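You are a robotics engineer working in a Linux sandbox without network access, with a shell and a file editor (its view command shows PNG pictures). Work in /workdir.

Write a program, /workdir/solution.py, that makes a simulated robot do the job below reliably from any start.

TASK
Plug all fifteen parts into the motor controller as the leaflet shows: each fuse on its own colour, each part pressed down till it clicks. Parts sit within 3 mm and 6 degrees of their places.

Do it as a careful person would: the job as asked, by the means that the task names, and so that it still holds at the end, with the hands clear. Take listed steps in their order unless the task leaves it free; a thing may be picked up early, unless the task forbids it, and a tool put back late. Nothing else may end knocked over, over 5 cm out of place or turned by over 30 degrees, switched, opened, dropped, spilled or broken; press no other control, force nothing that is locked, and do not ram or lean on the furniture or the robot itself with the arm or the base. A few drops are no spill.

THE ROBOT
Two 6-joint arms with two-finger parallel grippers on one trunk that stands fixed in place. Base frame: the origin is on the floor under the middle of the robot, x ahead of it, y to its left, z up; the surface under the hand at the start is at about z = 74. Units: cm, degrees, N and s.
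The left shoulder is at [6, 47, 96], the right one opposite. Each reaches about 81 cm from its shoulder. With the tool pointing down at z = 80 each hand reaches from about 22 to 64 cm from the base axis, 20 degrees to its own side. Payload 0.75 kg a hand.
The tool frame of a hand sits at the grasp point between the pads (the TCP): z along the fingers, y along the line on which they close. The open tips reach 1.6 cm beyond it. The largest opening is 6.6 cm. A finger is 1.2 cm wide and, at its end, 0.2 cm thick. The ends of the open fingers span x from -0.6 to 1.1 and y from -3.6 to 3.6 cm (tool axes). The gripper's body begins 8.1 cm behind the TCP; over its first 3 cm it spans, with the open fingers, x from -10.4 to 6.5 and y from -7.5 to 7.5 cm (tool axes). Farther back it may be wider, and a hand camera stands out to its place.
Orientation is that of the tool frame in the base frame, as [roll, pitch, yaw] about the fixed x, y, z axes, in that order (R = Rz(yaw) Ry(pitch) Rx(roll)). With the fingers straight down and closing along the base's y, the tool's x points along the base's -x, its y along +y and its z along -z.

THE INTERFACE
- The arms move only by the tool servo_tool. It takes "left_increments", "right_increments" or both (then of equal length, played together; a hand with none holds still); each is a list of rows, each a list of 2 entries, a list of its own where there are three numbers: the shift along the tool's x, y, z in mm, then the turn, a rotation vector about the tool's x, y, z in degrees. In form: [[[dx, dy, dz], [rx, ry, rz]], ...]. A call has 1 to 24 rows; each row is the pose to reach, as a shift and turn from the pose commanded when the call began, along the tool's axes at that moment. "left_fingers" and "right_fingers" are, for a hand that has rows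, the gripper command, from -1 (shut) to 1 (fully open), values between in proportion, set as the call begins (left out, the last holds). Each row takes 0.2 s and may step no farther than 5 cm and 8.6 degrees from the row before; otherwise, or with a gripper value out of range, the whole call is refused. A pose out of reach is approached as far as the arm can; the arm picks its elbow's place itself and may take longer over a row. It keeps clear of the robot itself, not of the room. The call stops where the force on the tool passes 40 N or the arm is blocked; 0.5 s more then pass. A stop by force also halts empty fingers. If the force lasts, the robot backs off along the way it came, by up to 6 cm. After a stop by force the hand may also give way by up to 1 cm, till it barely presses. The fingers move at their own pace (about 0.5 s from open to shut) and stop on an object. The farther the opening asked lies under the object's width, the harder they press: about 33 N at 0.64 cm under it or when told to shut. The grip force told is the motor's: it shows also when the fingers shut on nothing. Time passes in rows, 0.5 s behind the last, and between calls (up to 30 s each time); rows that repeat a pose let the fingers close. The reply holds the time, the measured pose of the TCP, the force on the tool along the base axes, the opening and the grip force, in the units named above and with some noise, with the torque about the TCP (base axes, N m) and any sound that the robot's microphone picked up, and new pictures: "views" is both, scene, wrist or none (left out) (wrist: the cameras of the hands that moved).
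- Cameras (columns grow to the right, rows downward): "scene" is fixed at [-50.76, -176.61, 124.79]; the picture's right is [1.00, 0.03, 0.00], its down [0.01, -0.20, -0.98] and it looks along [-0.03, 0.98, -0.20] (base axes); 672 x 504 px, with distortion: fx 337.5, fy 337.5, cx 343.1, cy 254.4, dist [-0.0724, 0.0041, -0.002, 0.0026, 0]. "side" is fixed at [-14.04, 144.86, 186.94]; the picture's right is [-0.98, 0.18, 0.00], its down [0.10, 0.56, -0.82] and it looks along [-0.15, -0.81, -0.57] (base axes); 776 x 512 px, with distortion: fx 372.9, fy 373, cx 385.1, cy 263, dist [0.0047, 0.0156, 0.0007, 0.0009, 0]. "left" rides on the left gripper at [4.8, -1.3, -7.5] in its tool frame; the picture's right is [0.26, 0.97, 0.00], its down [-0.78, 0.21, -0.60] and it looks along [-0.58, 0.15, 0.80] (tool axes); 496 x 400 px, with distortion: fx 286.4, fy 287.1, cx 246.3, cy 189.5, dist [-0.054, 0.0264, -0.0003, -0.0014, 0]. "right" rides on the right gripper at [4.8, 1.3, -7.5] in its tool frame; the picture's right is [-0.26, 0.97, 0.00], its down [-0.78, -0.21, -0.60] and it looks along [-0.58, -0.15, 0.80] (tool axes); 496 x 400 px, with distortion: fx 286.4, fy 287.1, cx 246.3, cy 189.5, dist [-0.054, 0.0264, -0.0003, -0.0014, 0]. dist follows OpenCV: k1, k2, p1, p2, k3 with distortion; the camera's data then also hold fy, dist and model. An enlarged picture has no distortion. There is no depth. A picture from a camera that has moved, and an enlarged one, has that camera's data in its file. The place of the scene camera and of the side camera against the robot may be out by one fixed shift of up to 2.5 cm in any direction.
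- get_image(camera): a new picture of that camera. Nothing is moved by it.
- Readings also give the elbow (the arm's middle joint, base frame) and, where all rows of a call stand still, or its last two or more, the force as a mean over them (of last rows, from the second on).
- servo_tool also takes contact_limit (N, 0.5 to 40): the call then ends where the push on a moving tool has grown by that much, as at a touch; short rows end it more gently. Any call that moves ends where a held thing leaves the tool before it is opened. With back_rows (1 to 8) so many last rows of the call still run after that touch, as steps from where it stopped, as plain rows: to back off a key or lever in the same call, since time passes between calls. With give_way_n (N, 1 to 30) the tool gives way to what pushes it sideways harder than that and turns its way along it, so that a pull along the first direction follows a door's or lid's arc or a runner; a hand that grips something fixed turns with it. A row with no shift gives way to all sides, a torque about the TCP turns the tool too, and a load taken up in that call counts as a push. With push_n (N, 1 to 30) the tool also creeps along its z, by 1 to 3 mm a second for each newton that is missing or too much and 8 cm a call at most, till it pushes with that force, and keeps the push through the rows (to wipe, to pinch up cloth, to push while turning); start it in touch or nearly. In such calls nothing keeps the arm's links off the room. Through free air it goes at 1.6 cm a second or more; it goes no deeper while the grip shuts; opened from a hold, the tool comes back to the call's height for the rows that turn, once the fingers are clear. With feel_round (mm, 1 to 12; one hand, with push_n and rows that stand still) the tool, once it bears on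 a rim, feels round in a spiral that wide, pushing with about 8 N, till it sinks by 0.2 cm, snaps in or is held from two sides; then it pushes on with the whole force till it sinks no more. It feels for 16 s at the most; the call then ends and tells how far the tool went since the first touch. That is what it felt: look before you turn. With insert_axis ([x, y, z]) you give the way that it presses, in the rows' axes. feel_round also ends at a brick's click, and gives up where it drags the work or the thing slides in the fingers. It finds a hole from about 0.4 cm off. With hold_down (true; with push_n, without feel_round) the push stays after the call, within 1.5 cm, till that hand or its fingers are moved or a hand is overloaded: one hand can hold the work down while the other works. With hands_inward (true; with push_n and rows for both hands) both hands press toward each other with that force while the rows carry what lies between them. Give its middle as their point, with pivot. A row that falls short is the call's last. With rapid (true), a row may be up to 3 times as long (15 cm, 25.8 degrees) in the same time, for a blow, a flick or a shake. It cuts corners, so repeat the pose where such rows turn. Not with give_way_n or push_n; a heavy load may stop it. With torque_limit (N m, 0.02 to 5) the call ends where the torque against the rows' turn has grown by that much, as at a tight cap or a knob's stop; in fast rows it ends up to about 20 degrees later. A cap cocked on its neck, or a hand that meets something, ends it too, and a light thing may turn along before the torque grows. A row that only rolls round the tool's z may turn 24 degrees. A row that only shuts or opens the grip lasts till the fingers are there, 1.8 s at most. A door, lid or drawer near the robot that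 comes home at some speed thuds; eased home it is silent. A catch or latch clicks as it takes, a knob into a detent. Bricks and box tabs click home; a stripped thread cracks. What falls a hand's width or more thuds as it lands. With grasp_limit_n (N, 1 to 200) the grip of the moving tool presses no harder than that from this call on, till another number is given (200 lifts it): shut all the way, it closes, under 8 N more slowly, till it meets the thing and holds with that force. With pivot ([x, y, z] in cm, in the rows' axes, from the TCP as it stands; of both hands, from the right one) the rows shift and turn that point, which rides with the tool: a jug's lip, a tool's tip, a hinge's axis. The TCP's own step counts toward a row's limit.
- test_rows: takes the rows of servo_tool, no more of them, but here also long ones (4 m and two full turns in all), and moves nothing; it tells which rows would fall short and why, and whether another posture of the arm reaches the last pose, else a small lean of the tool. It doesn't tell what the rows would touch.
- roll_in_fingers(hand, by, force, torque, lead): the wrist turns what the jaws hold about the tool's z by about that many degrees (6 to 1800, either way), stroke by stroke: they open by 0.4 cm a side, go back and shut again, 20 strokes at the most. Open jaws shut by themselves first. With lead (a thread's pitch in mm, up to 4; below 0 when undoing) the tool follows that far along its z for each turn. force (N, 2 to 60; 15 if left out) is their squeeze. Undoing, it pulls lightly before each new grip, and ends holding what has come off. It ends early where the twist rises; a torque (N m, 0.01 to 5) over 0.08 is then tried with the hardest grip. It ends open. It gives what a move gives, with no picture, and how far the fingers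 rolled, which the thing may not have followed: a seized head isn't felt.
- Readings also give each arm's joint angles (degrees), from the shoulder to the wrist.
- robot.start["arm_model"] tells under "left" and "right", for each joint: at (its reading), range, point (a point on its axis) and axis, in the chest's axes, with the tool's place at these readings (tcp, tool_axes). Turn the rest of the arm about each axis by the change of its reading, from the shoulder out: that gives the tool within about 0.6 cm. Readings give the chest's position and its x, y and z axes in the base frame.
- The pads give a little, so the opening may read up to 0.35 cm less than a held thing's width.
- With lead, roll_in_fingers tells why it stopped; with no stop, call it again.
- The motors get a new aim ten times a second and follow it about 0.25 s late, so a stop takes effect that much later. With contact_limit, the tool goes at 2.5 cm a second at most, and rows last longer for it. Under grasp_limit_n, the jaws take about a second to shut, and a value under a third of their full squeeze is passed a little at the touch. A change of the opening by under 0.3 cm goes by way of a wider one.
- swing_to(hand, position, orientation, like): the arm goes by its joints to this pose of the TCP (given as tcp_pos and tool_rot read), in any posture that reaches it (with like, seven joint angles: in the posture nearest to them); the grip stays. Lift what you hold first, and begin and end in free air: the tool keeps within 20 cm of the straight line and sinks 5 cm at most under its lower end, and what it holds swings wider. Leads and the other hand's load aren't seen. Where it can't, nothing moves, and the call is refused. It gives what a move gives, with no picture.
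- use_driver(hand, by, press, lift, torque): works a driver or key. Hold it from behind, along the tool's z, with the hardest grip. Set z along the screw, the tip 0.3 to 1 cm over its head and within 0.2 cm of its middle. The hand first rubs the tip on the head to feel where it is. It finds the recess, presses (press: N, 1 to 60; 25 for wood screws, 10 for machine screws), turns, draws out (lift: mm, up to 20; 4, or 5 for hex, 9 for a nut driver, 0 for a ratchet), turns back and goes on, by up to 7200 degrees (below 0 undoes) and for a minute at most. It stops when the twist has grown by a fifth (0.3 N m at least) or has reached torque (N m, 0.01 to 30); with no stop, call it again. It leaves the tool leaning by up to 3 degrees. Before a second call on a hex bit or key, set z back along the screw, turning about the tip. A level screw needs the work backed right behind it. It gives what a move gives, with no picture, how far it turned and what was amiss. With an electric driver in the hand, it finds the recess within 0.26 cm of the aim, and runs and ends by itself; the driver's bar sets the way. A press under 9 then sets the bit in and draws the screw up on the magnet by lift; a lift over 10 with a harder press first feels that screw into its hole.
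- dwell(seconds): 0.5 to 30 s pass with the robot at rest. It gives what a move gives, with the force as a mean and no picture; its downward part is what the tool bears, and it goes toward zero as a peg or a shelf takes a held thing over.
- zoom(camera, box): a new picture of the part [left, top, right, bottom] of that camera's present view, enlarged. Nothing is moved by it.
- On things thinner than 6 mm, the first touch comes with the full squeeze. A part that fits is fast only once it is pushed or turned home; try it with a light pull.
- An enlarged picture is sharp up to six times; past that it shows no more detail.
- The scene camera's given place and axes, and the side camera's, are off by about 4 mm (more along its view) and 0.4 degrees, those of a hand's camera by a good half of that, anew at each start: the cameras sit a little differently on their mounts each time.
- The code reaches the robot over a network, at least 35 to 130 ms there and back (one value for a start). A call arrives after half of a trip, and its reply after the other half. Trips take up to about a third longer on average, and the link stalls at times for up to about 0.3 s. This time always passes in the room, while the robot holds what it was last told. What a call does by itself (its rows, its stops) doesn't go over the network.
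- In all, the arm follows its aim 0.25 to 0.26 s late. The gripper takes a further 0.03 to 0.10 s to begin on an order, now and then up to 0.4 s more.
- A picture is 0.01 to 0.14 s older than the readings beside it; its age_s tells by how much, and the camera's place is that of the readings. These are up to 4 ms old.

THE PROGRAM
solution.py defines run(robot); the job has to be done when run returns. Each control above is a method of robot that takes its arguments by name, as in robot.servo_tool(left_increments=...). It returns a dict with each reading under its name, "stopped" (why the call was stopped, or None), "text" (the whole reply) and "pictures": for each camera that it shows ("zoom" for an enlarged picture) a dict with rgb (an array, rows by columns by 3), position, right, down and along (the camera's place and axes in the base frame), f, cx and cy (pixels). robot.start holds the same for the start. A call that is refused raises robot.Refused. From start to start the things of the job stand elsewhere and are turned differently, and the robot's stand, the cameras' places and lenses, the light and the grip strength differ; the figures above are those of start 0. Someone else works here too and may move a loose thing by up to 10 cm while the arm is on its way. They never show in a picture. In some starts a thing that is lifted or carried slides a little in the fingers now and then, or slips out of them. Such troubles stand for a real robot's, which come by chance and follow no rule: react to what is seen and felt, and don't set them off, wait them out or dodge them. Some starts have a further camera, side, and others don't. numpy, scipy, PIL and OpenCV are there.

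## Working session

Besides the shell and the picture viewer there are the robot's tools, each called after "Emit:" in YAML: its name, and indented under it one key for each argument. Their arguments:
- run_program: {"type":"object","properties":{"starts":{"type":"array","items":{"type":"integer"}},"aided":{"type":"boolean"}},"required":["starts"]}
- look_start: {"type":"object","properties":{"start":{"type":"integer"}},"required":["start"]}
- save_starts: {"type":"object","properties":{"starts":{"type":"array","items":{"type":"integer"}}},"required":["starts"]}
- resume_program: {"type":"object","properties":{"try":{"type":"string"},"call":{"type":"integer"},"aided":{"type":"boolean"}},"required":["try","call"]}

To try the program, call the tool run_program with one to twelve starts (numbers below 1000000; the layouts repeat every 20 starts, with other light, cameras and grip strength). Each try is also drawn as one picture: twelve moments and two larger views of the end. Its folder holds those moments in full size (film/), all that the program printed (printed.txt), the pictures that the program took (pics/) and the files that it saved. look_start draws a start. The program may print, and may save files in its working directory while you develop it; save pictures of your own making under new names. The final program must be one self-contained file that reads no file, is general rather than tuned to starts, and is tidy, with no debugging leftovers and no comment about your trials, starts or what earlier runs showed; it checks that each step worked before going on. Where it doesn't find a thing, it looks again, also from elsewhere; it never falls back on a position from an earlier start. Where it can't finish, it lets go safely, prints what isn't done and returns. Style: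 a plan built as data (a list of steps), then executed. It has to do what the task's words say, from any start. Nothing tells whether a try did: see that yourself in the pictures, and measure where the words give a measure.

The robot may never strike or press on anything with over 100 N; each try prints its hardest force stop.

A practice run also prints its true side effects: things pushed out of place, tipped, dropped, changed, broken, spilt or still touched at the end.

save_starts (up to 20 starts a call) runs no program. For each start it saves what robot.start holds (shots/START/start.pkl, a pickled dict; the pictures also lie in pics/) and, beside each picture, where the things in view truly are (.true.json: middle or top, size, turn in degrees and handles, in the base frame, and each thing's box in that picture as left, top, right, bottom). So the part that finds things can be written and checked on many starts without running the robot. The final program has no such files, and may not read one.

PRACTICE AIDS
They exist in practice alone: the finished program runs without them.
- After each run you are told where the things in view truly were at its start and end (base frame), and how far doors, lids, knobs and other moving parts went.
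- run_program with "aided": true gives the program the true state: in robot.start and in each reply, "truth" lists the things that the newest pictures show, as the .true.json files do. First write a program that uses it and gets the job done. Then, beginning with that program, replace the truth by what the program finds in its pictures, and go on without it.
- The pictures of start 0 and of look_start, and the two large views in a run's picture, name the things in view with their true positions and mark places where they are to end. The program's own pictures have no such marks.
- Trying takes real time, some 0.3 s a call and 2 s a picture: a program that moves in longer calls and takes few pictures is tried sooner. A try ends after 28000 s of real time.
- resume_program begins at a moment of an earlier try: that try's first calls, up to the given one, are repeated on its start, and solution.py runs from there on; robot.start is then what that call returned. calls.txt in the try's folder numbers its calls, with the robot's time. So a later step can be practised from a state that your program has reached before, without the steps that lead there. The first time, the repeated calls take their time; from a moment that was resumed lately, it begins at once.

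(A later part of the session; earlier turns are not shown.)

Emit:
run_program:
  starts: [41,43,45,46,47,48,49,50,51,52,53,54]

```text
start 41: the program ran to its end; ended at 2580 s after 1892 calls; force stops 0; side effects: none; picture: runs/039_start41/film.png
truly, at the start (base frame, cm): processor module middle [49.0, -24.3, 76.1], turned -90.0 degrees; display module middle [63.0, 24.5, 76.2], turned -90.0 degrees; terminal plug middle [63.0, -17.3, 76.5], turned -90.0 degrees; terminal plug middle [63.0, -22.6, 76.5], turned -90.0 degrees; terminal plug middle [63.0, -27.9, 76.5], turned -90.0 degrees; plug-in relay middle [49.0, 25.0, 77.3], turned -90.0 degrees; plug-in relay middle [49.0, 17.5, 77.3], turned -90.0 degrees; red fuse middle [56.0, -22.6, 76.2], turned -90.0 degrees; blue fuse middle [56.0, -27.9, 76.2], turned -90.0 degrees; yellow fuse middle [56.0, -17.3, 76.2], turned -90.0 degrees; encoder knob middle [63.0, 17.0, 76.8], turned -90.0 degrees; encoder knob middle [49.0, -17.3, 76.8], turned -90.0 degrees; cup carrier middle [52.5, 59.5, 76.9], turned -90.0 degrees; cup practice board middle [56.0, 61.0, 75.5], turned -90.0 degrees; black patch lead middle [44.8, -44.3, 74.3]; controller main board middle [55.0, -0.5, 76.7], turned -90.0 degrees
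truly, at the end (base frame, cm): processor module middle [49.0, -24.3, 76.1], turned -90.0 degrees; display module middle [63.0, 24.5, 76.2], turned -90.0 degrees; driver module middle [56.0, 26.9, 76.4], turned -90.0 degrees; driver module middle [56.0, 21.6, 76.4], turned -90.0 degrees; driver module middle [56.0, 16.3, 76.4], turned -90.0 degrees; terminal plug middle [60.6, 8.7, 77.8], turned -90.0 degrees; terminal plug middle [44.2, -0.4, 76.2], turned -61.0 degrees; terminal plug middle [63.0, -27.9, 76.5], turned -90.0 degrees; plug-in relay middle [49.0, 25.0, 77.3], turned -90.0 degrees; plug-in relay middle [49.0, 17.5, 77.3], turned -90.0 degrees; red fuse middle [56.0, -22.6, 76.2], turned -90.0 degrees; blue fuse middle [56.0, -27.9, 76.2], turned -90.0 degrees; yellow fuse middle [56.0, -17.3, 76.2], turned -90.0 degrees; encoder knob middle [63.0, 17.0, 76.8], turned -90.0 degrees; encoder knob middle [49.0, -17.3, 76.8], turned -90.0 degrees; small black lid middle [46.8, 35.4, 75.8], turned -90.0 degrees
Not done: plug a terminal plug into MOTOR 2; plug a terminal plug into MOTOR 3; 
calls 1893 real 3903 cpu 520 clicks 1

start 43: the program ran to its end; ended at 1584 s after 1159 calls; force stops 0; side effects: none; picture: runs/039_start43/film.png
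truly, at the start (base frame, cm): processor module middle [49.0, -24.3, 76.1], turned -90.0 degrees; display module middle [63.0, 24.5, 76.2], turned -90.0 degrees; driver module middle [56.0, 26.9, 76.4], turned -90.0 degrees; driver module middle [56.0, 21.6, 76.4], turned -90.0 degrees; driver module middle [56.0, 16.3, 76.4], turned -90.0 degrees; terminal plug middle [63.0, -17.3, 76.5], turned -90.0 degrees; terminal plug middle [63.0, -22.6, 76.5], turned -90.0 degrees; terminal plug middle [63.0, -27.9, 76.5], turned -90.0 degrees; plug-in relay middle [49.0, 25.0, 77.3], turned -90.0 degrees; plug-in relay middle [49.0, 17.5, 77.3], turned -90.0 degrees; red fuse middle [56.0, -22.6, 76.2], turned -90.0 degrees; blue fuse middle [56.0, -27.9, 76.2], turned -90.0 degrees; yellow fuse middle [56.0, -17.3, 76.2], turned -90.0 degrees; encoder knob middle [63.0, 17.0, 76.8], turned -90.0 degrees; encoder knob middle [49.0, -17.3, 76.8], turned -90.0 degrees; controller main board middle [55.0, -0.5, 76.7], turned -90.0 degrees
truly, at the end (base frame, cm): processor module middle [49.0, -24.3, 76.1], turned -90.0 degrees; display module middle [63.0, 24.5, 76.2], turned -90.0 degrees; driver module middle [56.0, 26.9, 76.4], turned -90.0 degrees; driver module middle [56.0, 21.6, 76.4], turned -90.0 degrees; driver module middle [56.0, 16.3, 76.4], turned -90.0 degrees; terminal plug middle [60.6, 8.7, 77.8], turned -90.0 degrees; terminal plug middle [60.6, 4.5, 77.8], turned -90.0 degrees; terminal plug middle [43.6, -0.9, 75.6], turned -60.0 degrees; plug-in relay middle [49.0, 25.0, 77.3], turned -90.0 degrees; plug-in relay middle [49.0, 17.5, 77.3], turned -90.0 degrees; red fuse middle [56.0, -22.6, 76.2], turned -90.0 degrees; blue fuse middle [56.0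, -27.9, 76.2], turned -90.0 degrees; yellow fuse middle [56.0, -17.3, 76.2], turned -90.0 degrees; encoder knob middle [63.0, 17.0, 76.8], turned -90.0 degrees; encoder knob middle [49.0, -17.3, 76.8], turned -90.0 degrees; small black lid middle [46.8, 35.4, 75.8], turned -90.0 degrees
Not done: plug a terminal plug into MOTOR 3; plug a relay into RELAY 1; plug a r
calls 1160 real 2780 cpu 390 clicks 2

start 45: the program ran to its end; ended at 933 s after 792 calls; force stops 0; side effects: none; picture: runs/039_start45/film.png
truly, at the start (base frame, cm): processor module middle [49.0, -24.3, 76.1], turned -90.0 degrees; display module middle [63.0, 24.5, 76.2], turned -90.0 degrees; terminal plug middle [63.0, -17.3, 76.5], turned -90.0 degrees; terminal plug middle [63.0, -22.6, 76.5], turned -90.0 degrees; terminal plug middle [63.0, -27.9, 76.5], turned -90.0 degrees; plug-in relay middle [49.0, 25.0, 77.3], turned -90.0 degrees; plug-in relay middle [49.0, 17.5, 77.3], turned -90.0 degrees; red fuse middle [56.0, -22.6, 76.2], turned -90.0 degrees; blue fuse middle [56.0, -27.9, 76.2], turned -90.0 degrees; yellow fuse middle [56.0, -17.3, 76.2], turned -90.0 degrees; encoder knob middle [49.0, -17.3, 76.8], turned -90.0 degrees; cup carrier middle [52.5, 59.5, 76.9], turned -90.0 degrees; black patch lead middle [44.8, -44.3, 74.3]; black patch plug middle [54.9, -39.8, 74.6], turned -90.0 degrees; cup practice board middle [56.0, 61.0, 75.5], turned -90.0 degrees; carrier handle middle [66.5, 59.5, 81.1], turned -90.0 degrees
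truly, at the end (base frame, cm): processor module middle [49.6, 7.9, 77.4], turned -92.0 degrees; display module middle [49.4, 0.4, 77.5], turned -91.0 degrees; driver module middle [54.8, 8.7, 77.7], turned -92.0 degrees; driver module middle [54.7, 4.5, 77.7], turned -92.0 degrees; driver module middle [54.6, 0.3, 77.7], turned -92.0 degrees; terminal plug middle [60.2, 8.5, 77.8], turned -92.0 degrees; terminal plug middle [60.1, 4.3, 77.8], turned -92.0 degrees; terminal plug middle [60.0, 0.1, 77.8], turned -92.0 degrees; plug-in relay middle [59.8, -5.1, 78.6], turned -91.0 degrees; plug-in relay middle [59.6, -10.3, 78.6], turned -92.0 degrees; red fuse middle [54.6, -4.1, 77.6], turned -92.0 degrees; blue fuse middle [54.5, -7.5, 77.6], turned -92.0 degrees; yellow fuse middle [54.4, -10.9, 77.6], turned -92.0 degrees; encoder knob middle [49.2, -5.4, 78.1], turned -91.0 degrees; encoder knob middle [49.1, -10.2, 78.1], turned -91.0 degrees; small black lid middle [46.8, 35.4, 75.8], turned -90.0 degrees
All fifteen parts have clicked home.
calls 793 real 2273 cpu 146 clicks 15

start 46: the program ran to its end; ended at 978 s after 836 calls; force stops 0; side effects: none; picture: runs/039_start46/film.png
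truly, at the start (base frame, cm): processor module middle [49.0, -24.3, 76.1], turned -90.0 degrees; display module middle [63.0, 24.5, 76.2], turned -90.0 degrees; driver module middle [56.0, 26.9, 76.4], turned -90.0 degrees; driver module middle [56.0, 21.6, 76.4], turned -90.0 degrees; driver module middle [56.0, 16.3, 76.4], turned -90.0 degrees; terminal plug middle [63.0, -17.3, 76.5], turned -90.0 degrees; terminal plug middle [63.0, -22.6, 76.5], turned -90.0 degrees; terminal plug middle [63.0, -27.9, 76.5], turned -90.0 degrees; plug-in relay middle [49.0, 25.0, 77.3], turned -90.0 degrees; plug-in relay middle [49.0, 17.5, 77.3], turned -90.0 degrees; red fuse middle [56.0, -22.6, 76.2], turned -90.0 degrees; blue fuse middle [56.0, -27.9, 76.2], turned -90.0 degrees; yellow fuse middle [56.0, -17.3, 76.2], turned -90.0 degrees; encoder knob middle [63.0, 17.0, 76.8], turned -90.0 degrees; encoder knob middle [49.0, -17.3, 76.8], turned -90.0 degrees; controller main board middle [55.0, -0.5, 76.7], turned -90.0 degrees
truly, at the end (base frame, cm): display module middle [49.3, 0.3, 77.6], turned -90.0 degrees; driver module middle [54.7, 8.6, 77.7], turned -91.0 degrees; driver module middle [54.6, 4.4, 77.7], turned -91.0 degrees; driver module middle [54.6, 0.2, 77.7], turned -90.0 degrees; terminal plug middle [60.1, 8.5, 77.8], turned -91.0 degrees; terminal plug middle [60.0, 4.3, 77.8], turned -91.0 degrees; terminal plug middle [59.9, 0.1, 77.8], turned -91.0 degrees; plug-in relay middle [59.9, -5.1, 78.6], turned -90.0 degrees; plug-in relay middle [59.8, -10.3, 78.6], turned -91.0 degrees; red fuse middle [54.6, -4.2, 77.5], turned -91.0 degrees; blue fuse middle [54.6, -7.6, 77.6], turned -91.0 degrees; yellow fuse middle [54.5, -11.0, 77.6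], turned -91.0 degrees; encoder knob middle [49.3, -5.5, 78.1], turned -93.0 degrees; encoder knob middle [49.2, -10.3, 78.1], turned -90.0 degrees; small black lid middle [46.8, 35.4, 75.8], turned -90.0 degrees; small black lid middle [58.5, 35.6, 75.8], turned -90.0 degrees
All fifteen parts have clicked home.
calls 837 real 2355 cpu 128 clicks 15

start 47: the program ran to its end; ended at 953 s after 782 calls; force stops 0; side effects: none; picture: runs/039_start47/film.png
truly, at the start (base frame, cm): processor module middle [49.0, -24.2, 76.1], turned -90.0 degrees; display module middle [63.0, 24.5, 76.2], turned -90.0 degrees; driver module middle [56.0, 26.9, 76.4], turned -90.0 degrees; driver module middle [56.0, 21.6, 76.4], turned -90.0 degrees; driver module middle [56.0, 16.3, 76.4], turned -90.0 degrees; plug-in relay middle [49.0, 25.0, 77.3], turned -90.0 degrees; plug-in relay middle [49.0, 17.5, 77.3], turned -90.0 degrees; encoder knob middle [63.0, 17.0, 76.8], turned -90.0 degrees; encoder knob middle [49.0, -17.3, 76.8], turned -90.0 degrees; cup carrier middle [52.5, 59.5, 76.9], turned -90.0 degrees; cup practice board middle [56.0, 61.0, 75.5], turned -90.0 degrees; carrier handle middle [66.5, 59.5, 81.1], turned -90.0 degrees; red patch lead middle [44.9, -58.8, 74.3]; small black lid middle [47.5, 44.7, 75.8], turned -90.0 degrees; red patch plug middle [54.9, -63.3, 74.6], turned -90.0 degrees; small black lid middle [59.0, 45.0, 75.8], turned -90.0 degrees
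truly, at the end (base frame, cm): processor module middle [49.6, 8.0, 77.5], turned -90.0 degrees; display module middle [49.5, 0.5, 77.6], turned -90.0 degrees; driver module middle [54.8, 8.9, 77.7], turned -90.0 degrees; driver module middle [54.8, 4.7, 77.7], turned -90.0 degrees; driver module middle [54.8, 0.5, 77.7], turned -90.0 degrees; terminal plug middle [60.2, 8.9, 77.8], turned -90.0 degrees; terminal plug middle [60.2, 4.7, 77.8], turned -90.0 degrees; terminal plug middle [60.2, 0.4, 77.8], turned -90.0 degrees; plug-in relay middle [60.1, -4.7, 78.6], turned -90.0 degrees; plug-in relay middle [60.1, -9.9, 78.6], turned -90.0 degrees; red fuse middle [54.9, -3.9, 77.6], turned -90.0 degrees; blue fuse middle [54.9, -7.3, 77.6], turned -90.0 degrees; yellow fuse middle [54.9, -10.7, 77.6], turned -90.0 degrees; encoder knob middle [49.5, -5.3, 78.1], turned -93.0 degrees; encoder knob middle [49.5, -10.1, 78.1], turned -91.0 degrees; small black lid middle [46.8, 35.4, 75.8], turned -90.0 degrees
All fifteen parts have clicked home.
calls 783 real 2244 cpu 124 clicks 15

start 48: the program ran to its end; ended at 994 s after 836 calls; force stops 0; side effects: none; picture: runs/039_start48/film.png
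truly, at the start (base frame, cm): processor module middle [49.0, -24.3, 76.1], turned -90.0 degrees; display module middle [63.0, 24.5, 76.2], turned -90.0 degrees; driver module middle [56.0, 26.9, 76.4], turned -90.0 degrees; driver module middle [56.0, 21.6, 76.4], turned -90.0 degrees; driver module middle [56.0, 16.3, 76.4], turned -90.0 degrees; terminal plug middle [63.0, -17.3, 76.5], turned -90.0 degrees; terminal plug middle [63.0, -22.6, 76.5], turned -90.0 degrees; terminal plug middle [63.0, -27.9, 76.5], turned -90.0 degrees; plug-in relay middle [49.0, 25.0, 77.3], turned -90.0 degrees; plug-in relay middle [49.0, 17.5, 77.3], turned -90.0 degrees; red fuse middle [56.0, -22.6, 76.2], turned -90.0 degrees; blue fuse middle [56.0, -27.9, 76.2], turned -90.0 degrees; yellow fuse middle [56.0, -17.3, 76.2], turned -90.0 degrees; encoder knob middle [63.0, 17.0, 76.8], turned -90.0 degrees; encoder knob middle [49.0, -17.3, 76.8], turned -90.0 degrees; controller main board middle [55.0, -0.5, 76.7], turned -90.0 degrees
truly, at the end (base frame, cm): processor module middle [49.6, 7.9, 77.4], turned -91.0 degrees; display module middle [49.5, 0.4, 77.5], turned -91.0 degrees; driver module middle [54.8, 8.7, 77.7], turned -91.0 degrees; driver module middle [54.8, 4.5, 77.7], turned -91.0 degrees; driver module middle [54.7, 0.3, 77.7], turned -91.0 degrees; terminal plug middle [60.2, 8.6, 77.8], turned -90.0 degrees; terminal plug middle [60.2, 4.4, 77.8], turned -91.0 degrees; terminal plug middle [60.1, 0.2, 77.8], turned -91.0 degrees; plug-in relay middle [60.0, -5.0, 78.6], turned -91.0 degrees; plug-in relay middle [59.9, -10.2, 78.6], turned -91.0 degrees; red fuse middle [54.8, -4.1, 77.6], turned -91.0 degrees; blue fuse middle [54.7, -7.5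, 77.5], turned -91.0 degrees; yellow fuse middle [54.6, -10.9, 77.6], turned -91.0 degrees; encoder knob middle [49.4, -5.4, 78.1], turned -90.0 degrees; encoder knob middle [49.3, -10.2, 78.1], turned -87.0 degrees; small black lid middle [46.8, 35.4, 75.8], turned -90.0 degrees
All fifteen parts have clicked home.
calls 837 real 2310 cpu 154 clicks 15

start 49: the program ran to its end; ended at 1001 s after 851 calls; force stops 0; side effects: none; picture: runs/039_start49/film.png
truly, at the start (base frame, cm): processor module middle [49.0, -24.3, 76.1], turned -90.0 degrees; display module middle [63.0, 24.5, 76.2], turned -90.0 degrees; driver module middle [56.0, 26.9, 76.4], turned -90.0 degrees; driver module middle [56.0, 21.6, 76.4], turned -90.0 degrees; driver module middle [56.0, 16.3, 76.4], turned -90.0 degrees; terminal plug middle [63.0, -17.3, 76.5], turned -90.0 degrees; terminal plug middle [63.0, -22.6, 76.5], turned -90.0 degrees; terminal plug middle [63.0, -27.9, 76.5], turned -90.0 degrees; plug-in relay middle [49.0, 25.0, 77.3], turned -90.0 degrees; plug-in relay middle [49.0, 17.5, 77.3], turned -90.0 degrees; red fuse middle [56.0, -22.6, 76.2], turned -90.0 degrees; blue fuse middle [56.0, -27.9, 76.2], turned -90.0 degrees; yellow fuse middle [56.0, -17.3, 76.2], turned -90.0 degrees; encoder knob middle [63.0, 17.0, 76.8], turned -90.0 degrees; encoder knob middle [49.0, -17.3, 76.8], turned -90.0 degrees; cup carrier middle [52.5, 59.5, 76.9], turned -90.0 degrees
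truly, at the end (base frame, cm): processor module middle [49.6, 7.9, 77.5], turned -91.0 degrees; display module middle [49.6, 0.5, 77.5], turned -90.0 degrees; driver module middle [54.9, 8.9, 77.7], turned -91.0 degrees; driver module middle [54.8, 4.7, 77.7], turned -91.0 degrees; driver module middle [54.8, 0.5, 77.7], turned -91.0 degrees; terminal plug middle [60.3, 8.8, 77.8], turned -91.0 degrees; terminal plug middle [60.2, 4.6, 77.8], turned -90.0 degrees; terminal plug middle [60.2, 0.4, 77.8], turned -90.0 degrees; plug-in relay middle [60.1, -4.8, 78.6], turned -91.0 degrees; plug-in relay middle [60.0, -10.0, 78.7], turned -91.0 degrees; red fuse middle [54.9, -4.0, 77.6], turned -91.0 degrees; blue fuse middle [54.8, -7.4, 77.6], turned -91.0 degrees; yellow fuse middle [54.8, -10.8, 77.6], turned -91.0 degrees; encoder knob middle [49.5, -5.3, 78.1], turned -90.0 degrees; encoder knob middle [49.5, -10.1, 78.1], turned -98.0 degrees; controller main board middle [54.6, -0.4, 76.7], turned -91.0 degrees
Not done: look over the board; attend to the parts in doubt; take the hands clea
calls 849 real 2439 cpu 153 clicks 16

start 50: the program ran to its end; ended at 908 s after 781 calls; force stops 0; side effects: none; picture: runs/039_start50/film.png
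truly, at the start (base frame, cm): processor module middle [49.0, -24.3, 76.1], turned -90.0 degrees; display module middle [63.0, 24.5, 76.2], turned -90.0 degrees; driver module middle [56.0, 26.9, 76.4], turned -90.0 degrees; driver module middle [56.0, 21.6, 76.4], turned -90.0 degrees; driver module middle [56.0, 16.3, 76.4], turned -90.0 degrees; terminal plug middle [63.0, -17.3, 76.5], turned -90.0 degrees; terminal plug middle [63.0, -22.6, 76.5], turned -90.0 degrees; terminal plug middle [63.0, -27.9, 76.5], turned -90.0 degrees; plug-in relay middle [49.0, 25.0, 77.3], turned -90.0 degrees; plug-in relay middle [49.0, 17.5, 77.3], turned -90.0 degrees; red fuse middle [56.0, -22.6, 76.2], turned -90.0 degrees; blue fuse middle [56.0, -27.9, 76.2], turned -90.0 degrees; yellow fuse middle [56.0, -17.3, 76.2], turned -90.0 degrees; encoder knob middle [63.0, 17.0, 76.8], turned -90.0 degrees; encoder knob middle [49.0, -17.3, 76.8], turned -90.0 degrees; red patch lead middle [44.8, -58.8, 74.3]
truly, at the end (base frame, cm): processor module middle [49.8, 7.9, 77.5], turned -91.0 degrees; display module middle [49.7, 0.4, 77.5], turned -90.0 degrees; driver module middle [55.0, 8.8, 77.7], turned -91.0 degrees; driver module middle [54.9, 4.6, 77.7], turned -91.0 degrees; driver module middle [54.9, 0.4, 77.7], turned -91.0 degrees; terminal plug middle [60.4, 8.7, 77.8], turned -91.0 degrees; terminal plug middle [60.3, 4.5, 77.8], turned -90.0 degrees; terminal plug middle [60.3, 0.3, 77.8], turned -91.0 degrees; plug-in relay middle [60.2, -4.9, 78.6], turned -90.0 degrees; plug-in relay middle [60.1, -10.1, 78.6], turned -91.0 degrees; red fuse middle [55.0, -4.0, 77.5], turned -91.0 degrees; blue fuse middle [54.9, -7.4, 77.6], turned -91.0 degrees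; yellow fuse middle [54.9, -10.8, 77.5], turned -91.0 degrees; encoder knob middle [49.6, -5.4, 78.1], turned -91.0 degrees; encoder knob middle [49.6, -10.2, 78.1], turned -90.0 degrees; small black lid middle [46.8, 35.4, 75.8], turned -90.0 degrees
All fifteen parts have clicked home.
calls 782 real 2203 cpu 120 clicks 15

start 51: the program ran to its end; ended at 971 s after 824 calls; force stops 0; side effects: none; picture: runs/039_start51/film.png
truly, at the start (base frame, cm): processor module middle [49.0, -24.3, 76.1], turned -90.0 degrees; display module middle [63.0, 24.5, 76.2], turned -90.0 degrees; terminal plug middle [63.0, -17.3, 76.5], turned -90.0 degrees; terminal plug middle [63.0, -22.6, 76.5], turned -90.0 degrees; terminal plug middle [63.0, -27.9, 76.5], turned -90.0 degrees; plug-in relay middle [49.0, 25.0, 77.3], turned -90.0 degrees; plug-in relay middle [49.0, 17.5, 77.3], turned -90.0 degrees; red fuse middle [56.0, -22.6, 76.2], turned -90.0 degrees; blue fuse middle [56.0, -27.9, 76.2], turned -90.0 degrees; yellow fuse middle [56.0, -17.3, 76.2], turned -90.0 degrees; encoder knob middle [49.0, -17.3, 76.8], turned -90.0 degrees; cup carrier middle [52.5, 59.5, 76.9], turned -90.0 degrees; cup practice board middle [56.0, 61.0, 75.5], turned -90.0 degrees; small black lid middle [47.5, 44.7, 75.8], turned -90.0 degrees; carrier handle middle [66.5, 59.5, 81.1], turned -90.0 degrees
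truly, at the end (base frame, cm): processor module middle [49.6, 7.9, 77.4], turned -91.0 degrees; display module middle [49.5, 0.4, 77.5], turned -91.0 degrees; driver module middle [54.8, 8.8, 77.7], turned -91.0 degrees; driver module middle [54.8, 4.6, 77.7], turned -91.0 degrees; driver module middle [54.7, 0.4, 77.7], turned -91.0 degrees; terminal plug middle [60.2, 8.7, 77.8], turned -91.0 degrees; terminal plug middle [60.2, 4.5, 77.8], turned -90.0 degrees; terminal plug middle [60.1, 0.3, 77.8], turned -91.0 degrees; plug-in relay middle [60.1, -4.9, 78.6], turned -90.0 degrees; plug-in relay middle [60.0, -10.1, 78.6], turned -91.0 degrees; red fuse middle [54.8, -4.0, 77.6], turned -91.0 degrees; blue fuse middle [54.8, -7.4, 77.6], turned -91.0 degrees; yellow fuse middle [54.8, -10.8, 77.6], turned -91.0 degrees; encoder knob middle [49.5, -5.4, 78.1], turned -89.0 degrees; encoder knob middle [49.4, -10.2, 78.1], turned -90.0 degrees; small black lid middle [46.8, 35.4, 75.8], turned -90.0 degrees
All fifteen parts have clicked home.
calls 825 real 2238 cpu 124 clicks 15

start 52: the program ran to its end; ended at 1068 s after 818 calls; force stops 0; side effects: none; picture: runs/039_start52/film.png
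truly, at the start (base frame, cm): processor module middle [49.0, -24.3, 76.1], turned -90.0 degrees; display module middle [63.0, 24.5, 76.2], turned -90.0 degrees; driver module middle [56.0, 26.9, 76.4], turned -90.0 degrees; driver module middle [56.0, 21.6, 76.4], turned -90.0 degrees; driver module middle [56.0, 16.3, 76.4], turned -90.0 degrees; terminal plug middle [63.0, -17.3, 76.5], turned -90.0 degrees; terminal plug middle [63.0, -22.6, 76.5], turned -90.0 degrees; terminal plug middle [63.0, -27.9, 76.5], turned -90.0 degrees; plug-in relay middle [49.0, 25.0, 77.3], turned -90.0 degrees; plug-in relay middle [49.0, 17.5, 77.3], turned -90.0 degrees; red fuse middle [56.0, -22.6, 76.2], turned -90.0 degrees; blue fuse middle [56.0, -27.9, 76.2], turned -90.0 degrees; yellow fuse middle [56.0, -17.3, 76.2], turned -90.0 degrees; encoder knob middle [63.0, 17.0, 76.8], turned -90.0 degrees; encoder knob middle [49.0, -17.3, 76.8], turned -90.0 degrees; black patch lead middle [44.8, -44.3, 74.3]
truly, at the end (base frame, cm): processor module middle [49.8, 7.9, 77.4], turned -91.0 degrees; display module middle [49.6, 0.4, 77.5], turned -91.0 degrees; driver module middle [55.0, 8.7, 77.7], turned -91.0 degrees; driver module middle [54.9, 4.5, 77.7], turned -91.0 degrees; driver module middle [54.8, 0.3, 77.7], turned -91.0 degrees; terminal plug middle [60.4, 8.6, 77.8], turned -91.0 degrees; terminal plug middle [60.3, 4.4, 77.8], turned -92.0 degrees; terminal plug middle [60.2, 0.2, 77.8], turned -91.0 degrees; plug-in relay middle [60.1, -5.0, 78.6], turned -91.0 degrees; plug-in relay middle [60.0, -10.2, 78.6], turned 89.0 degrees; red fuse middle [54.9, -4.1, 77.6], turned -91.0 degrees; blue fuse middle [54.8, -7.5, 77.5], turned -91.0 degrees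; yellow fuse middle [54.8, -10.9, 77.5], turned -91.0 degrees; encoder knob middle [49.5, -5.4, 78.1], turned -91.0 degrees; encoder knob middle [49.4, -10.2, 78.1], turned -91.0 degrees; small black lid middle [46.8, 35.4, 75.8], turned -90.0 degrees
All fifteen parts have clicked home.
calls 819 real 2431 cpu 160 clicks 15

start 53: the program ran to its end; ended at 993 s after 819 calls; force stops 0; side effects: none; picture: runs/039_start53/film.png
truly, at the start (base frame, cm): processor module middle [49.0, -24.3, 76.1], turned -90.0 degrees; display module middle [63.0, 24.5, 76.2], turned -90.0 degrees; driver module middle [56.0, 26.9, 76.4], turned -90.0 degrees; driver module middle [56.0, 21.6, 76.4], turned -90.0 degrees; driver module middle [56.0, 16.3, 76.4], turned -90.0 degrees; terminal plug middle [63.0, -17.3, 76.5], turned -90.0 degrees; terminal plug middle [63.0, -22.6, 76.5], turned -90.0 degrees; terminal plug middle [63.0, -27.9, 76.5], turned -90.0 degrees; plug-in relay middle [49.0, 25.0, 77.3], turned -90.0 degrees; plug-in relay middle [49.0, 17.5, 77.3], turned -90.0 degrees; red fuse middle [56.0, -22.6, 76.2], turned -90.0 degrees; blue fuse middle [56.0, -27.9, 76.2], turned -90.0 degrees; yellow fuse middle [56.0, -17.3, 76.2], turned -90.0 degrees; encoder knob middle [63.0, 17.0, 76.8], turned -90.0 degrees; encoder knob middle [49.0, -17.3, 76.8], turned -90.0 degrees; black patch lead middle [44.8, -44.3, 74.3]
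truly, at the end (base frame, cm): processor module middle [49.9, 7.9, 77.5], turned -91.0 degrees; display module middle [49.7, 0.5, 77.5], turned -91.0 degrees; driver module middle [55.1, 8.8, 77.7], turned -91.0 degrees; driver module middle [55.0, 4.6, 77.7], turned -91.0 degrees; driver module middle [54.9, 0.4, 77.7], turned -91.0 degrees; terminal plug middle [60.5, 8.7, 77.8], turned -91.0 degrees; terminal plug middle [60.4, 4.5, 77.9], turned -90.0 degrees; terminal plug middle [60.3, 0.2, 77.8], turned -91.0 degrees; plug-in relay middle [60.2, -4.9, 78.6], turned -91.0 degrees; plug-in relay middle [60.1, -10.1, 78.6], turned -91.0 degrees; red fuse middle [55.0, -4.0, 77.6], turned -91.0 degrees; blue fuse middle [54.9, -7.4, 77.6], turned -91.0 degrees; yellow fuse middle [54.8, -10.8, 77.5], turned -91.0 degrees; encoder knob middle [49.6, -5.3, 78.1], turned -92.0 degrees; encoder knob middle [49.5, -10.1, 78.1], turned -84.0 degrees; small black lid middle [46.8, 35.4, 75.8], turned -90.0 degrees
All fifteen parts have clicked home.
calls 820 real 2263 cpu 160 clicks 15

start 54: the program ran to its end; ended at 988 s after 786 calls; force stops 0; side effects: none; picture: runs/039_start54/film.png
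truly, at the start (base frame, cm): processor module middle [49.0, -24.3, 76.1], turned -90.0 degrees; display module middle [63.0, 24.5, 76.2], turned -90.0 degrees; driver module middle [56.0, 26.9, 76.4], turned -90.0 degrees; driver module middle [56.0, 21.6, 76.4], turned -90.0 degrees; driver module middle [56.0, 16.3, 76.4], turned -90.0 degrees; terminal plug middle [63.0, -17.3, 76.5], turned -90.0 degrees; terminal plug middle [63.0, -22.6, 76.5], turned -90.0 degrees; terminal plug middle [63.0, -27.9, 76.5], turned -90.0 degrees; plug-in relay middle [49.0, 25.0, 77.3], turned -90.0 degrees; plug-in relay middle [49.0, 17.5, 77.3], turned -90.0 degrees; red fuse middle [56.0, -22.6, 76.2], turned -90.0 degrees; blue fuse middle [56.0, -27.9, 76.2], turned -90.0 degrees; yellow fuse middle [56.0, -17.3, 76.2], turned -90.0 degrees; encoder knob middle [63.0, 17.0, 76.8], turned -90.0 degrees; encoder knob middle [49.0, -17.3, 76.8], turned -90.0 degrees; cup carrier middle [52.5, 59.5, 76.9], turned -90.0 degrees
truly, at the end (base frame, cm): processor module middle [49.5, 7.9, 77.5], turned -91.0 degrees; display module middle [49.5, 0.4, 77.5], turned -90.0 degrees; driver module middle [54.8, 8.8, 77.7], turned -91.0 degrees; driver module middle [54.7, 4.6, 77.7], turned -91.0 degrees; driver module middle [54.7, 0.4, 77.7], turned -90.0 degrees; terminal plug middle [60.2, 8.8, 77.8], turned -91.0 degrees; terminal plug middle [60.1, 4.6, 77.8], turned -90.0 degrees; terminal plug middle [60.1, 0.3, 77.8], turned -91.0 degrees; plug-in relay middle [60.0, -4.8, 78.6], turned -90.0 degrees; plug-in relay middle [60.0, -10.0, 78.7], turned -91.0 degrees; red fuse middle [54.8, -4.0, 77.6], turned -90.0 degrees; blue fuse middle [54.8, -7.4, 77.6], turned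 -90.0 degrees; yellow fuse middle [54.7, -10.8, 77.6], turned -90.0 degrees; encoder knob middle [49.4, -5.4, 78.1], turned -91.0 degrees; encoder knob middle [49.4, -10.2, 78.1], turned -82.0 degrees; small black lid middle [46.8, 35.4, 75.8], turned -90.0 degrees
All fifteen parts have clicked home.
calls 787 real 2219 cpu 101 clicks 15
```

```bash
cd /workdir; for s in 41 43; do grep -nE "While|==|released|LAID|SILENT" runs/039_start$s/out.txt | cut -c1-160 | head -14; echo; done; grep -nE "While|==|released|LAID|SILENT|#" runs/039_start49/out.txt | cut -c1-200 | tail -22; echo; grep -E "While|LAID|SILENT" runs/039_start{45,46,47,48,5?}/out.txt | cut -c1-200
```

```text
85:31 == MOTOR 1 t 49 r 0 30 [  8. -17.] -> mat [0. 0. 0.] c13
122:57  released [ 2.5  2.9  0.6 -0.2 -0.7  1. ]
123:57 == MOTOR 1 t 81 l 0 45 [-11.   0.] -> seat [0. 0. 0.] c5
203:95  released [ 0.3  0.4  0.9  0.5 -2.   1.6]
204:95 == MOTOR 2 t 126 r 0 25 [  8. -22.] -> mat [ 0.  0. 30.] c108
240:120  released [ 1.6  0.4  0.5 -0.  -0.5 -1.7]
241:120 == MOTOR 2 t 162 r 0 25 [-11.   0.] -> mat [ 0.  0. 30.] c108
291:145  released [ 2.7  1.8  0.5  0.1 -0.6 -1.6]
292:145 == MOTOR 2 t 194 r 0 25 [-11.   0.] -> mat [ 0.  0. 30.] c108
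328:170  released [ 1.4  1.9  0.4  0.1 -0.4 -1.9]
329:170 == MOTOR 2 t 225 r 0 25 [-11.   0.] -> mat [ 0.  0. 30.] c108
364:194  released [ 2.1  0.4  0.5  0.3 -0.6 -1.3]
365:194 == MOTOR 2 t 254 r 0 25 [-11.   0.] -> mat [ 0.  0. 30.] c108
415:219  released [ 3.2  2.5  0.4  0.2 -0.4 -0.5]

87:31 == MOTOR 1 t 46 r 0 30 [  8. -17.] -> mat [0. 0. 0.] c10
123:56  released [ 1.2 -0.5  0.6 -0.1 -0.5  0.8]
124:56 == MOTOR 1 t 75 l 0 40 [-11.  -0.] -> seat [0. 0. 0.] c2
216:100  released [ 0.2  0.4  0.7  0.5 -0.8  0.3]
217:100 == MOTOR 2 t 124 r 0 25 [  8. -22.] -> mat [0. 0. 0.] c16
268:126  released [-0.7 -1.3  0.7  0.1 -0.4 -0.1]
269:126 == MOTOR 2 t 158 l 0 50 [-11.  -0.] -> seat [0. 0. 0.] c8
375:170  released [ 0.7  0.3  1.   0.7 -2.5  0.5]
376:170 == MOTOR 3 t 207 r 0 25 [  8. -27.] -> mat [ 0.  0. 60.] c21
412:While trying to plug a terminal plug into MOTOR 3: the terminal plug did not stay as it was put
454:214 == MOTOR 3 t 260 r 0 110 [-11.   1.] -> mat [-24.  88.  24.] c208
518:240  released [ 1.6  0.2  0.5 -0.4 -0.5 -0.9]
519:240 == MOTOR 3 t 316 r 0 115 [-12.  -1.] -> mat [-23.  88.  22.] c208
582:264  released [ 1.7  2.1  0.2  0.5 -0.1 -1. ]

1301:688  home False SILENT 31
1311:694  released [ 0.1  0.7  3.6 10.2 -3.3  0.9]
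1408:   # 717 servo_tool t 840.0 | heard: snap
1441:726  released [ 0.2  0.1  1.   2.7 -1.6  0.3]
1442:726 == DISPLAY t 852 l 0 35 [ 8. 25.] -> seat [0. 0. 0.] c2
1521:   # 757 servo_tool t 897.1 | heard: snap
1540:766  released [-0.6  0.1  0.4 -0.2  0.3  0.2]
1541:766 == SPEED t 905 l 300 40 [ 8. 18.] -> seat [0. 0. 0.] c2
1608:   # 791 servo_tool t 941.4 | heard: snap
1626:800  released [ 0.1 -0.2  0.   0.1 -0.7 -0.5]
1627:800 == TORQUE t 949 r 330 25 [ -6. -17.] -> seat [0. 0. 0.] c0
1675:   # 827 servo_tool t 980.9 | heard: snap
1683:   # 831 servo_tool t 983.9 | heard: pop
1686:   # 832 servo_tool t 984.9 | heard: snap
1696:837  released [ 0.1 -0.2 -0.1 -0.7 -1.1 -0.3]
1697:   # 838 servo_tool t 990.3 | right hand out of reach, approached as far as the arm can: row 2 (row 2: the arm would meet the other arm; short by 1.5 cm and 0.0 degrees)
1698:While trying to look over the board: the right hand cannot reach there
1701:   # 842 servo_tool t 994.6 | right hand out of reach, approached as far as the arm can: row 1 (row 1: the arm would meet the other arm; short by 0.3 cm and 0.0 degrees)
1702:While trying to look over the board: the right hand cannot reach there
1705:While trying to take the hands clear: swing_to was refused: it found no way there; nothing moved
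1708:While trying to take the hands clear: swing_to was refused: it found no way there; nothing moved
1711:While trying to take the hands clear: swing_to was refused: it found no way there; nothing moved

runs/039_start45/out.txt:While trying to plug a relay into RELAY 1: the relay is not where it was
runs/039_start48/out.txt:While trying to plug a driver into DRIVER 3: the fingers did not take the driver
runs/039_start51/out.txt:While trying to plug a terminal plug into MOTOR 2: the left hand cannot reach there
runs/039_start52/out.txt:While trying to plug a relay into RELAY 2: the relay is not where it was
runs/039_start53/out.txt:While trying to plug a processor into PROCESSOR: the processor is not where it was
```

```bash
cd /workdir && sed -n 1627,1712p runs/039_start49/out.txt | grep -v -E "  reg |  sight " | cut -c1-230; echo; grep -B12 -A12 "cannot reach there" runs/039_start51/out.txt | grep -v -E "  reg |  sight " | cut -c1-230
```

```text
800 == TORQUE t 949 r 330 25 [ -6. -17.] -> seat [0. 0. 0.] c0
801   move l [-11.86  26.28  10.24] miss [ 0.14  0.29  0.24  0.09 -0.11 -0.25] F [11.4, -6.1, -6.1] op 3.54 0.0
802   move r [ -5.7  -16.86   4.13] miss [ 0.2   0.01 -0.05  0.21  0.18 -0.08] F [2.1, 2.7, 4.2] op 3.48 0.1
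804   move r [ -5.84 -16.72   2.51] miss [ 0.03  0.14  0.02  0.32  0.09 -0.  ] F [1.9, 2.1, 4.6] op 3.48 0.0
806   move r [ -5.85 -16.71   1.63] miss [ 0.02  0.13 -0.09  0.14  0.32  0.18] F [0.4, 0.9, 5.1] op 3.48 0.1
807   press r 1.5 {'opening': 0, 'grasp_limit_n': 4} went [ 0.03 -0.   -0.   -0.   -0.07  0.09] F [1.4, 1.4, 1.4] op 2.24 0.0
808   press r 1.5 {'opening': 0, 'grasp_limit_n': 4} went [ 0.    0.    0.01  0.   -0.   -0.  ] F [1.2, 1.1, 0.4] op 1.83 4.2
809   press r 1.5 {'opening': 0, 'grasp_limit_n': 200} went [ 0.    0.01 -0.    0.01 -0.01  0.01] F [-2.9, -2.3, 0.2] op 1.78 21.6
810   move r [ -5.68 -16.6    2.44] miss [ 0.13  0.1   0.29  0.25 -0.39  0.03] F [2.7, 4.1, -7.7] op 1.78 21.7 held [ -5.71 -16.58   0.4   -0.27  -0.84   0.03]
811   move r [ -5.5  -16.48   3.16] miss [ 0.17  0.12  0.41  0.25 -0.39  0.02] F [0.3, 0.2, -8.6] op 1.78 21.8 held [ -5.52 -16.45   1.12  -0.02  -1.23   0.04]
812   move r [-5.08 -9.85  5.16] miss [-0.14 -0.02 -0.19 -0.33  0.35  0.25] F [-5.3, -4.1, 4.2] op 1.78 21.3 held [-5.16 -9.83  3.13 -0.33  0.35  0.25]
813   move l [-9.14  3.12  9.55] miss [ 0.   -0.08 -0.07  0.26  0.24 -0.42] F [-12.1, 11.0, 0.3] op 6.6 0.0
816  > seen mm [-1.   1.2 13.6] rot [2.9 5.6 0.2] slip [ 1.6 -0.1 -2.1 -0.1  6.2  0.1]
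817   move r [-5.09 -9.68  4.5 ] miss [-0.06  0.25  0.1   0.29  0.08  0.37] F [2.5, 3.1, 4.5] op 1.78 21.9 held [-5.18 -9.63  2.57  0.29  0.08  0.37]
819  > seen mm [-0.7  2.4  6.4] rot [0.5 0.6 0.4] slip [ 0.2 -0.  -0.3  0.2  0.5 -0. ]
820   move r [-5.   -9.87  3.63] miss [-0.05  0.02 -0.11 -0.09 -0.05 -0.01] F [-10.7, -12.6, 4.4] op 1.78 21.6 held [-5.1  -9.82  1.71 -0.09 -0.05 -0.01]
821   slide r [0. 0. 0.] went [ 0.03 -0.02 -0.37 -0.21  0.25  0.05] F [-8.8, -11.5, 3.1] op 1.78 21.8
823  > seen mm [-0.4 -0.2 -5. ] rot [-3.5 -5.9  0.1] slip [-0.7  0.  -0.2 -0.  -7.2 -0. ]
823  entered True mm [-0.4 -0.2 -5. ] rot [-3.5 -5.9  0.1]
824   press r 10 {} went [ 0.03  0.02 -0.3   0.16  0.19  0.09] F [4.5, 4.8, 1.8] op 1.78 21.7 held [-5.   -9.81  1.12 -3.38 -5.67  0.15]
826  > seen mm [-0.2 -0.4 -8.2] rot [-3.1 -5.6  0.2] slip [-0.2  0.   0.3 -0.1  0.1 -0. ]
   # 827 servo_tool t 980.9 | heard: snap
827   press r 17 {} went [ 0.01  0.01 -0.18 -0.19  0.11  0.  ] F [-5.0, -5.7, 7.1] op 1.78 21.7 held [-4.99 -9.84  0.92 -3.26 -5.52  0.18]
828   press r 17 {} went [ 0.01  0.   -0.01 -0.23  0.06 -0.1 ] F [-4.3, -4.7, 8.8] op 1.78 22.1 held [-4.98 -9.85  0.91 -3.49 -5.45  0.09]
830  > seen mm [-0.  -0.1 -9.8] rot [-2.  -3.6  0.1] slip [ 0.1 -0.  -0.5 -0.2  2.4  0.1]
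   # 831 servo_tool t 983.9 | heard: pop
831   move r [-4.84 -9.88  2.78] miss [-0.03  0.01  0.01  0.07  0.11 -0.02] F [-1.3, -1.6, -2.4] op 1.78 21.7 held [-5.04 -9.79  0.95  0.07  0.11 -0.02]
831  home True  17
   # 832 servo_tool t 984.9 | heard: snap
832   press r 1 {} went [ 0.01 -0.01 -0.    0.16  0.02 -0.29] F [9.1, 10.2, -0.5] op 1.79 21.7 held [-5.03 -9.8   0.95  0.23  0.14 -0.31]
833   press r 1 {'grasp_limit_n': 1} went [-0.01  0.   -0.    0.09  0.05 -0.03] F [3.1, 3.8, -0.2] op 1.85 2.5 held [-5.04 -9.79  0.95  0.32  0.19 -0.34]
834   press r 1 {'opening': 3.45} went [ 0.   -0.01 -0.01 -0.01  0.01 -0.01] F [2.8, 3.3, -0.4] op 3.45 0.1
835   move r [-4.84 -9.89  5.14] miss [ 0.    0.01 -0.13 -0.21  0.11 -0.  ] F [0.6, 0.6, -8.2] op 3.45 0.0
837  released [ 0.1 -0.2 -0.1 -0.7 -1.1 -0.3]
   # 838 servo_tool t 990.3 | right hand out of reach, approached as far as the arm can: row 2 (row 2: the arm would meet the other arm; short by 1.5 cm and 0.0 degrees)
While trying to look over the board: the right hand cannot reach there
839   press l -2 {'opening': 7.6} went [ 0.03 -0.03  0.15  0.04  0.02 -0.06] F [-5.6, 5.6, -3.8] op 6.6 0.1
840   move l [-8.89  2.61 10.13] miss [ 0.07 -0.04  0.29  0.06 -0.07 -0.18] F [-12.0, 10.8, -0.1] op 6.6 0.1
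   # 842 servo_tool t 994.6 | right hand out of reach, approached as far as the arm can: row 1 (row 1: the arm would meet the other arm; short by 0.3 cm and 0.0 degrees)
While trying to look over the board: the right hand cannot reach there
843   press l -2 {'opening': 7.6} went [-0.01  0.04  0.07  0.2   0.03 -0.09] F [-7.1, 6.1, -4.2] op 6.6 0.1
844   move l [-9.09  2.9  10.12] miss [ 0.05 -0.02  0.07  0.04 -0.12  0.08] F [-3.9, 3.8, -2.0] op 6.6 0.2
While trying to take the hands clear: swing_to was refused: it found no way there; nothing moved
845   press l -2 {'opening': 7.6} went [-0.01  0.04 -0.    0.12  0.   -0.06] F [3.2, -2.0, -2.1] op 6.6 0.1
846   move l [-9.11  2.91 10.14] miss [ 0.   -0.02  0.02 -0.09  0.02  0.04] F [0.4, -0.4, -0.5] op 6.6 0.1
While trying to take the hands clear: swing_to was refused: it found no way there; nothing moved
847   press l -2 {'opening': 7.6} went [-0.02 -0.02  0.01  0.05 -0.01  0.09] F [6.3, -5.8, -3.0] op 6.6 0.1
848   move l [-9.13  2.87 10.17] miss [-0.01 -0.01  0.02 -0.02 -0.03 -0.01] F [1.0, 0.2, -0.7] op 6.6 0.1
While trying to take the hands clear: swing_to was refused: it found no way there; nothing moved
Not done: look over the board; attend to the parts in doubt; take the hands clear

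187   press l 1.5 {'opening': 0, 'grasp_limit_n': 200} went [ 0.01  0.   -0.   -0.09  0.1   0.06] F [4.8, -6.1, 1.6] op 1.98 31.6
188   move r [ 1.22 -8.74  8.87] miss [ 0.1   0.02  0.68  0.3  -0.43  0.12] F [-22.4, -12.1, -0.3] op 6.57 0.0
191  > seen mm [-0.1 -0.3 -7.7] rot [-0.4  0.6 -4.5] slip [ 1.8 -0.4 -0.4  6.8  7.6  3.7]
While trying to plug a terminal plug into MOTOR 2: the left hand cannot reach there
192   press l 1 {} went [-0.   -0.   -0.    0.    0.   -0.03] F [2.9, -4.8, -1.7] op 1.98 31.5 held [ 5.58  4.98  0.09 -0.42  0.57 -4.56]
193   press l 1 {'grasp_limit_n': 1} went [0. 0. 0. 0. 0. 0.] F [-0.9, 0.4, 0.5] op 2.1 3.4 held [ 5.58  4.98  0.09 -0.42  0.57 -4.56]
194   press l 1 {'opening': 3.7} went [ 0.    0.    0.01 -0.   -0.    0.01] F [-0.8, 0.4, 0.4] op 3.69 0.2
195   move l [5.02 4.96 5.34] miss [-0.01  0.01 -0.23  0.41  0.44 -0.05] F [15.9, -18.9, -9.6] op 3.69 0.1
196   move l [4.99 5.04 6.46] miss [-0.04  0.08 -0.27  0.05 -0.01  0.1 ] F [15.4, -17.3, -10.5] op 3.69 0.1
198   press r -2 {'opening': 7.57} went [ 0.03 -0.02  0.08 -0.08 -0.02  0.1 ] F [-11.0, -6.8, -3.8] op 6.57 0.2
199   move r [ 1.3  -8.67  8.94] miss [ 0.05  0.02 -0.05  0.14 -0.1  -0.14] F [16.0, 9.0, -0.5] op 6.57 0.2
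201   move r [-11.75 -25.98  10.17] miss [ 0.25  0.01  0.16  0.11 -0.07  0.05] F [10.7, 5.7, -4.0] op 6.57 0.0
202   move l [-16.87  12.32  20.16] miss [ 0.03 -0.11 -0.16  0.11 -0.06 -0.16] F [7.9, -9.3, -0.5] op 6.6 0.0
203 board [-0.07 -0.1  -0.02 -0.34  0.21 -0.63]
204   move l [-9.44  9.21 18.13] miss [-0.05  0.07  0.58 -0.22 -0.25 -0.05] F [-11.6, 12.5, -4.0] op 6.6 0.0
```

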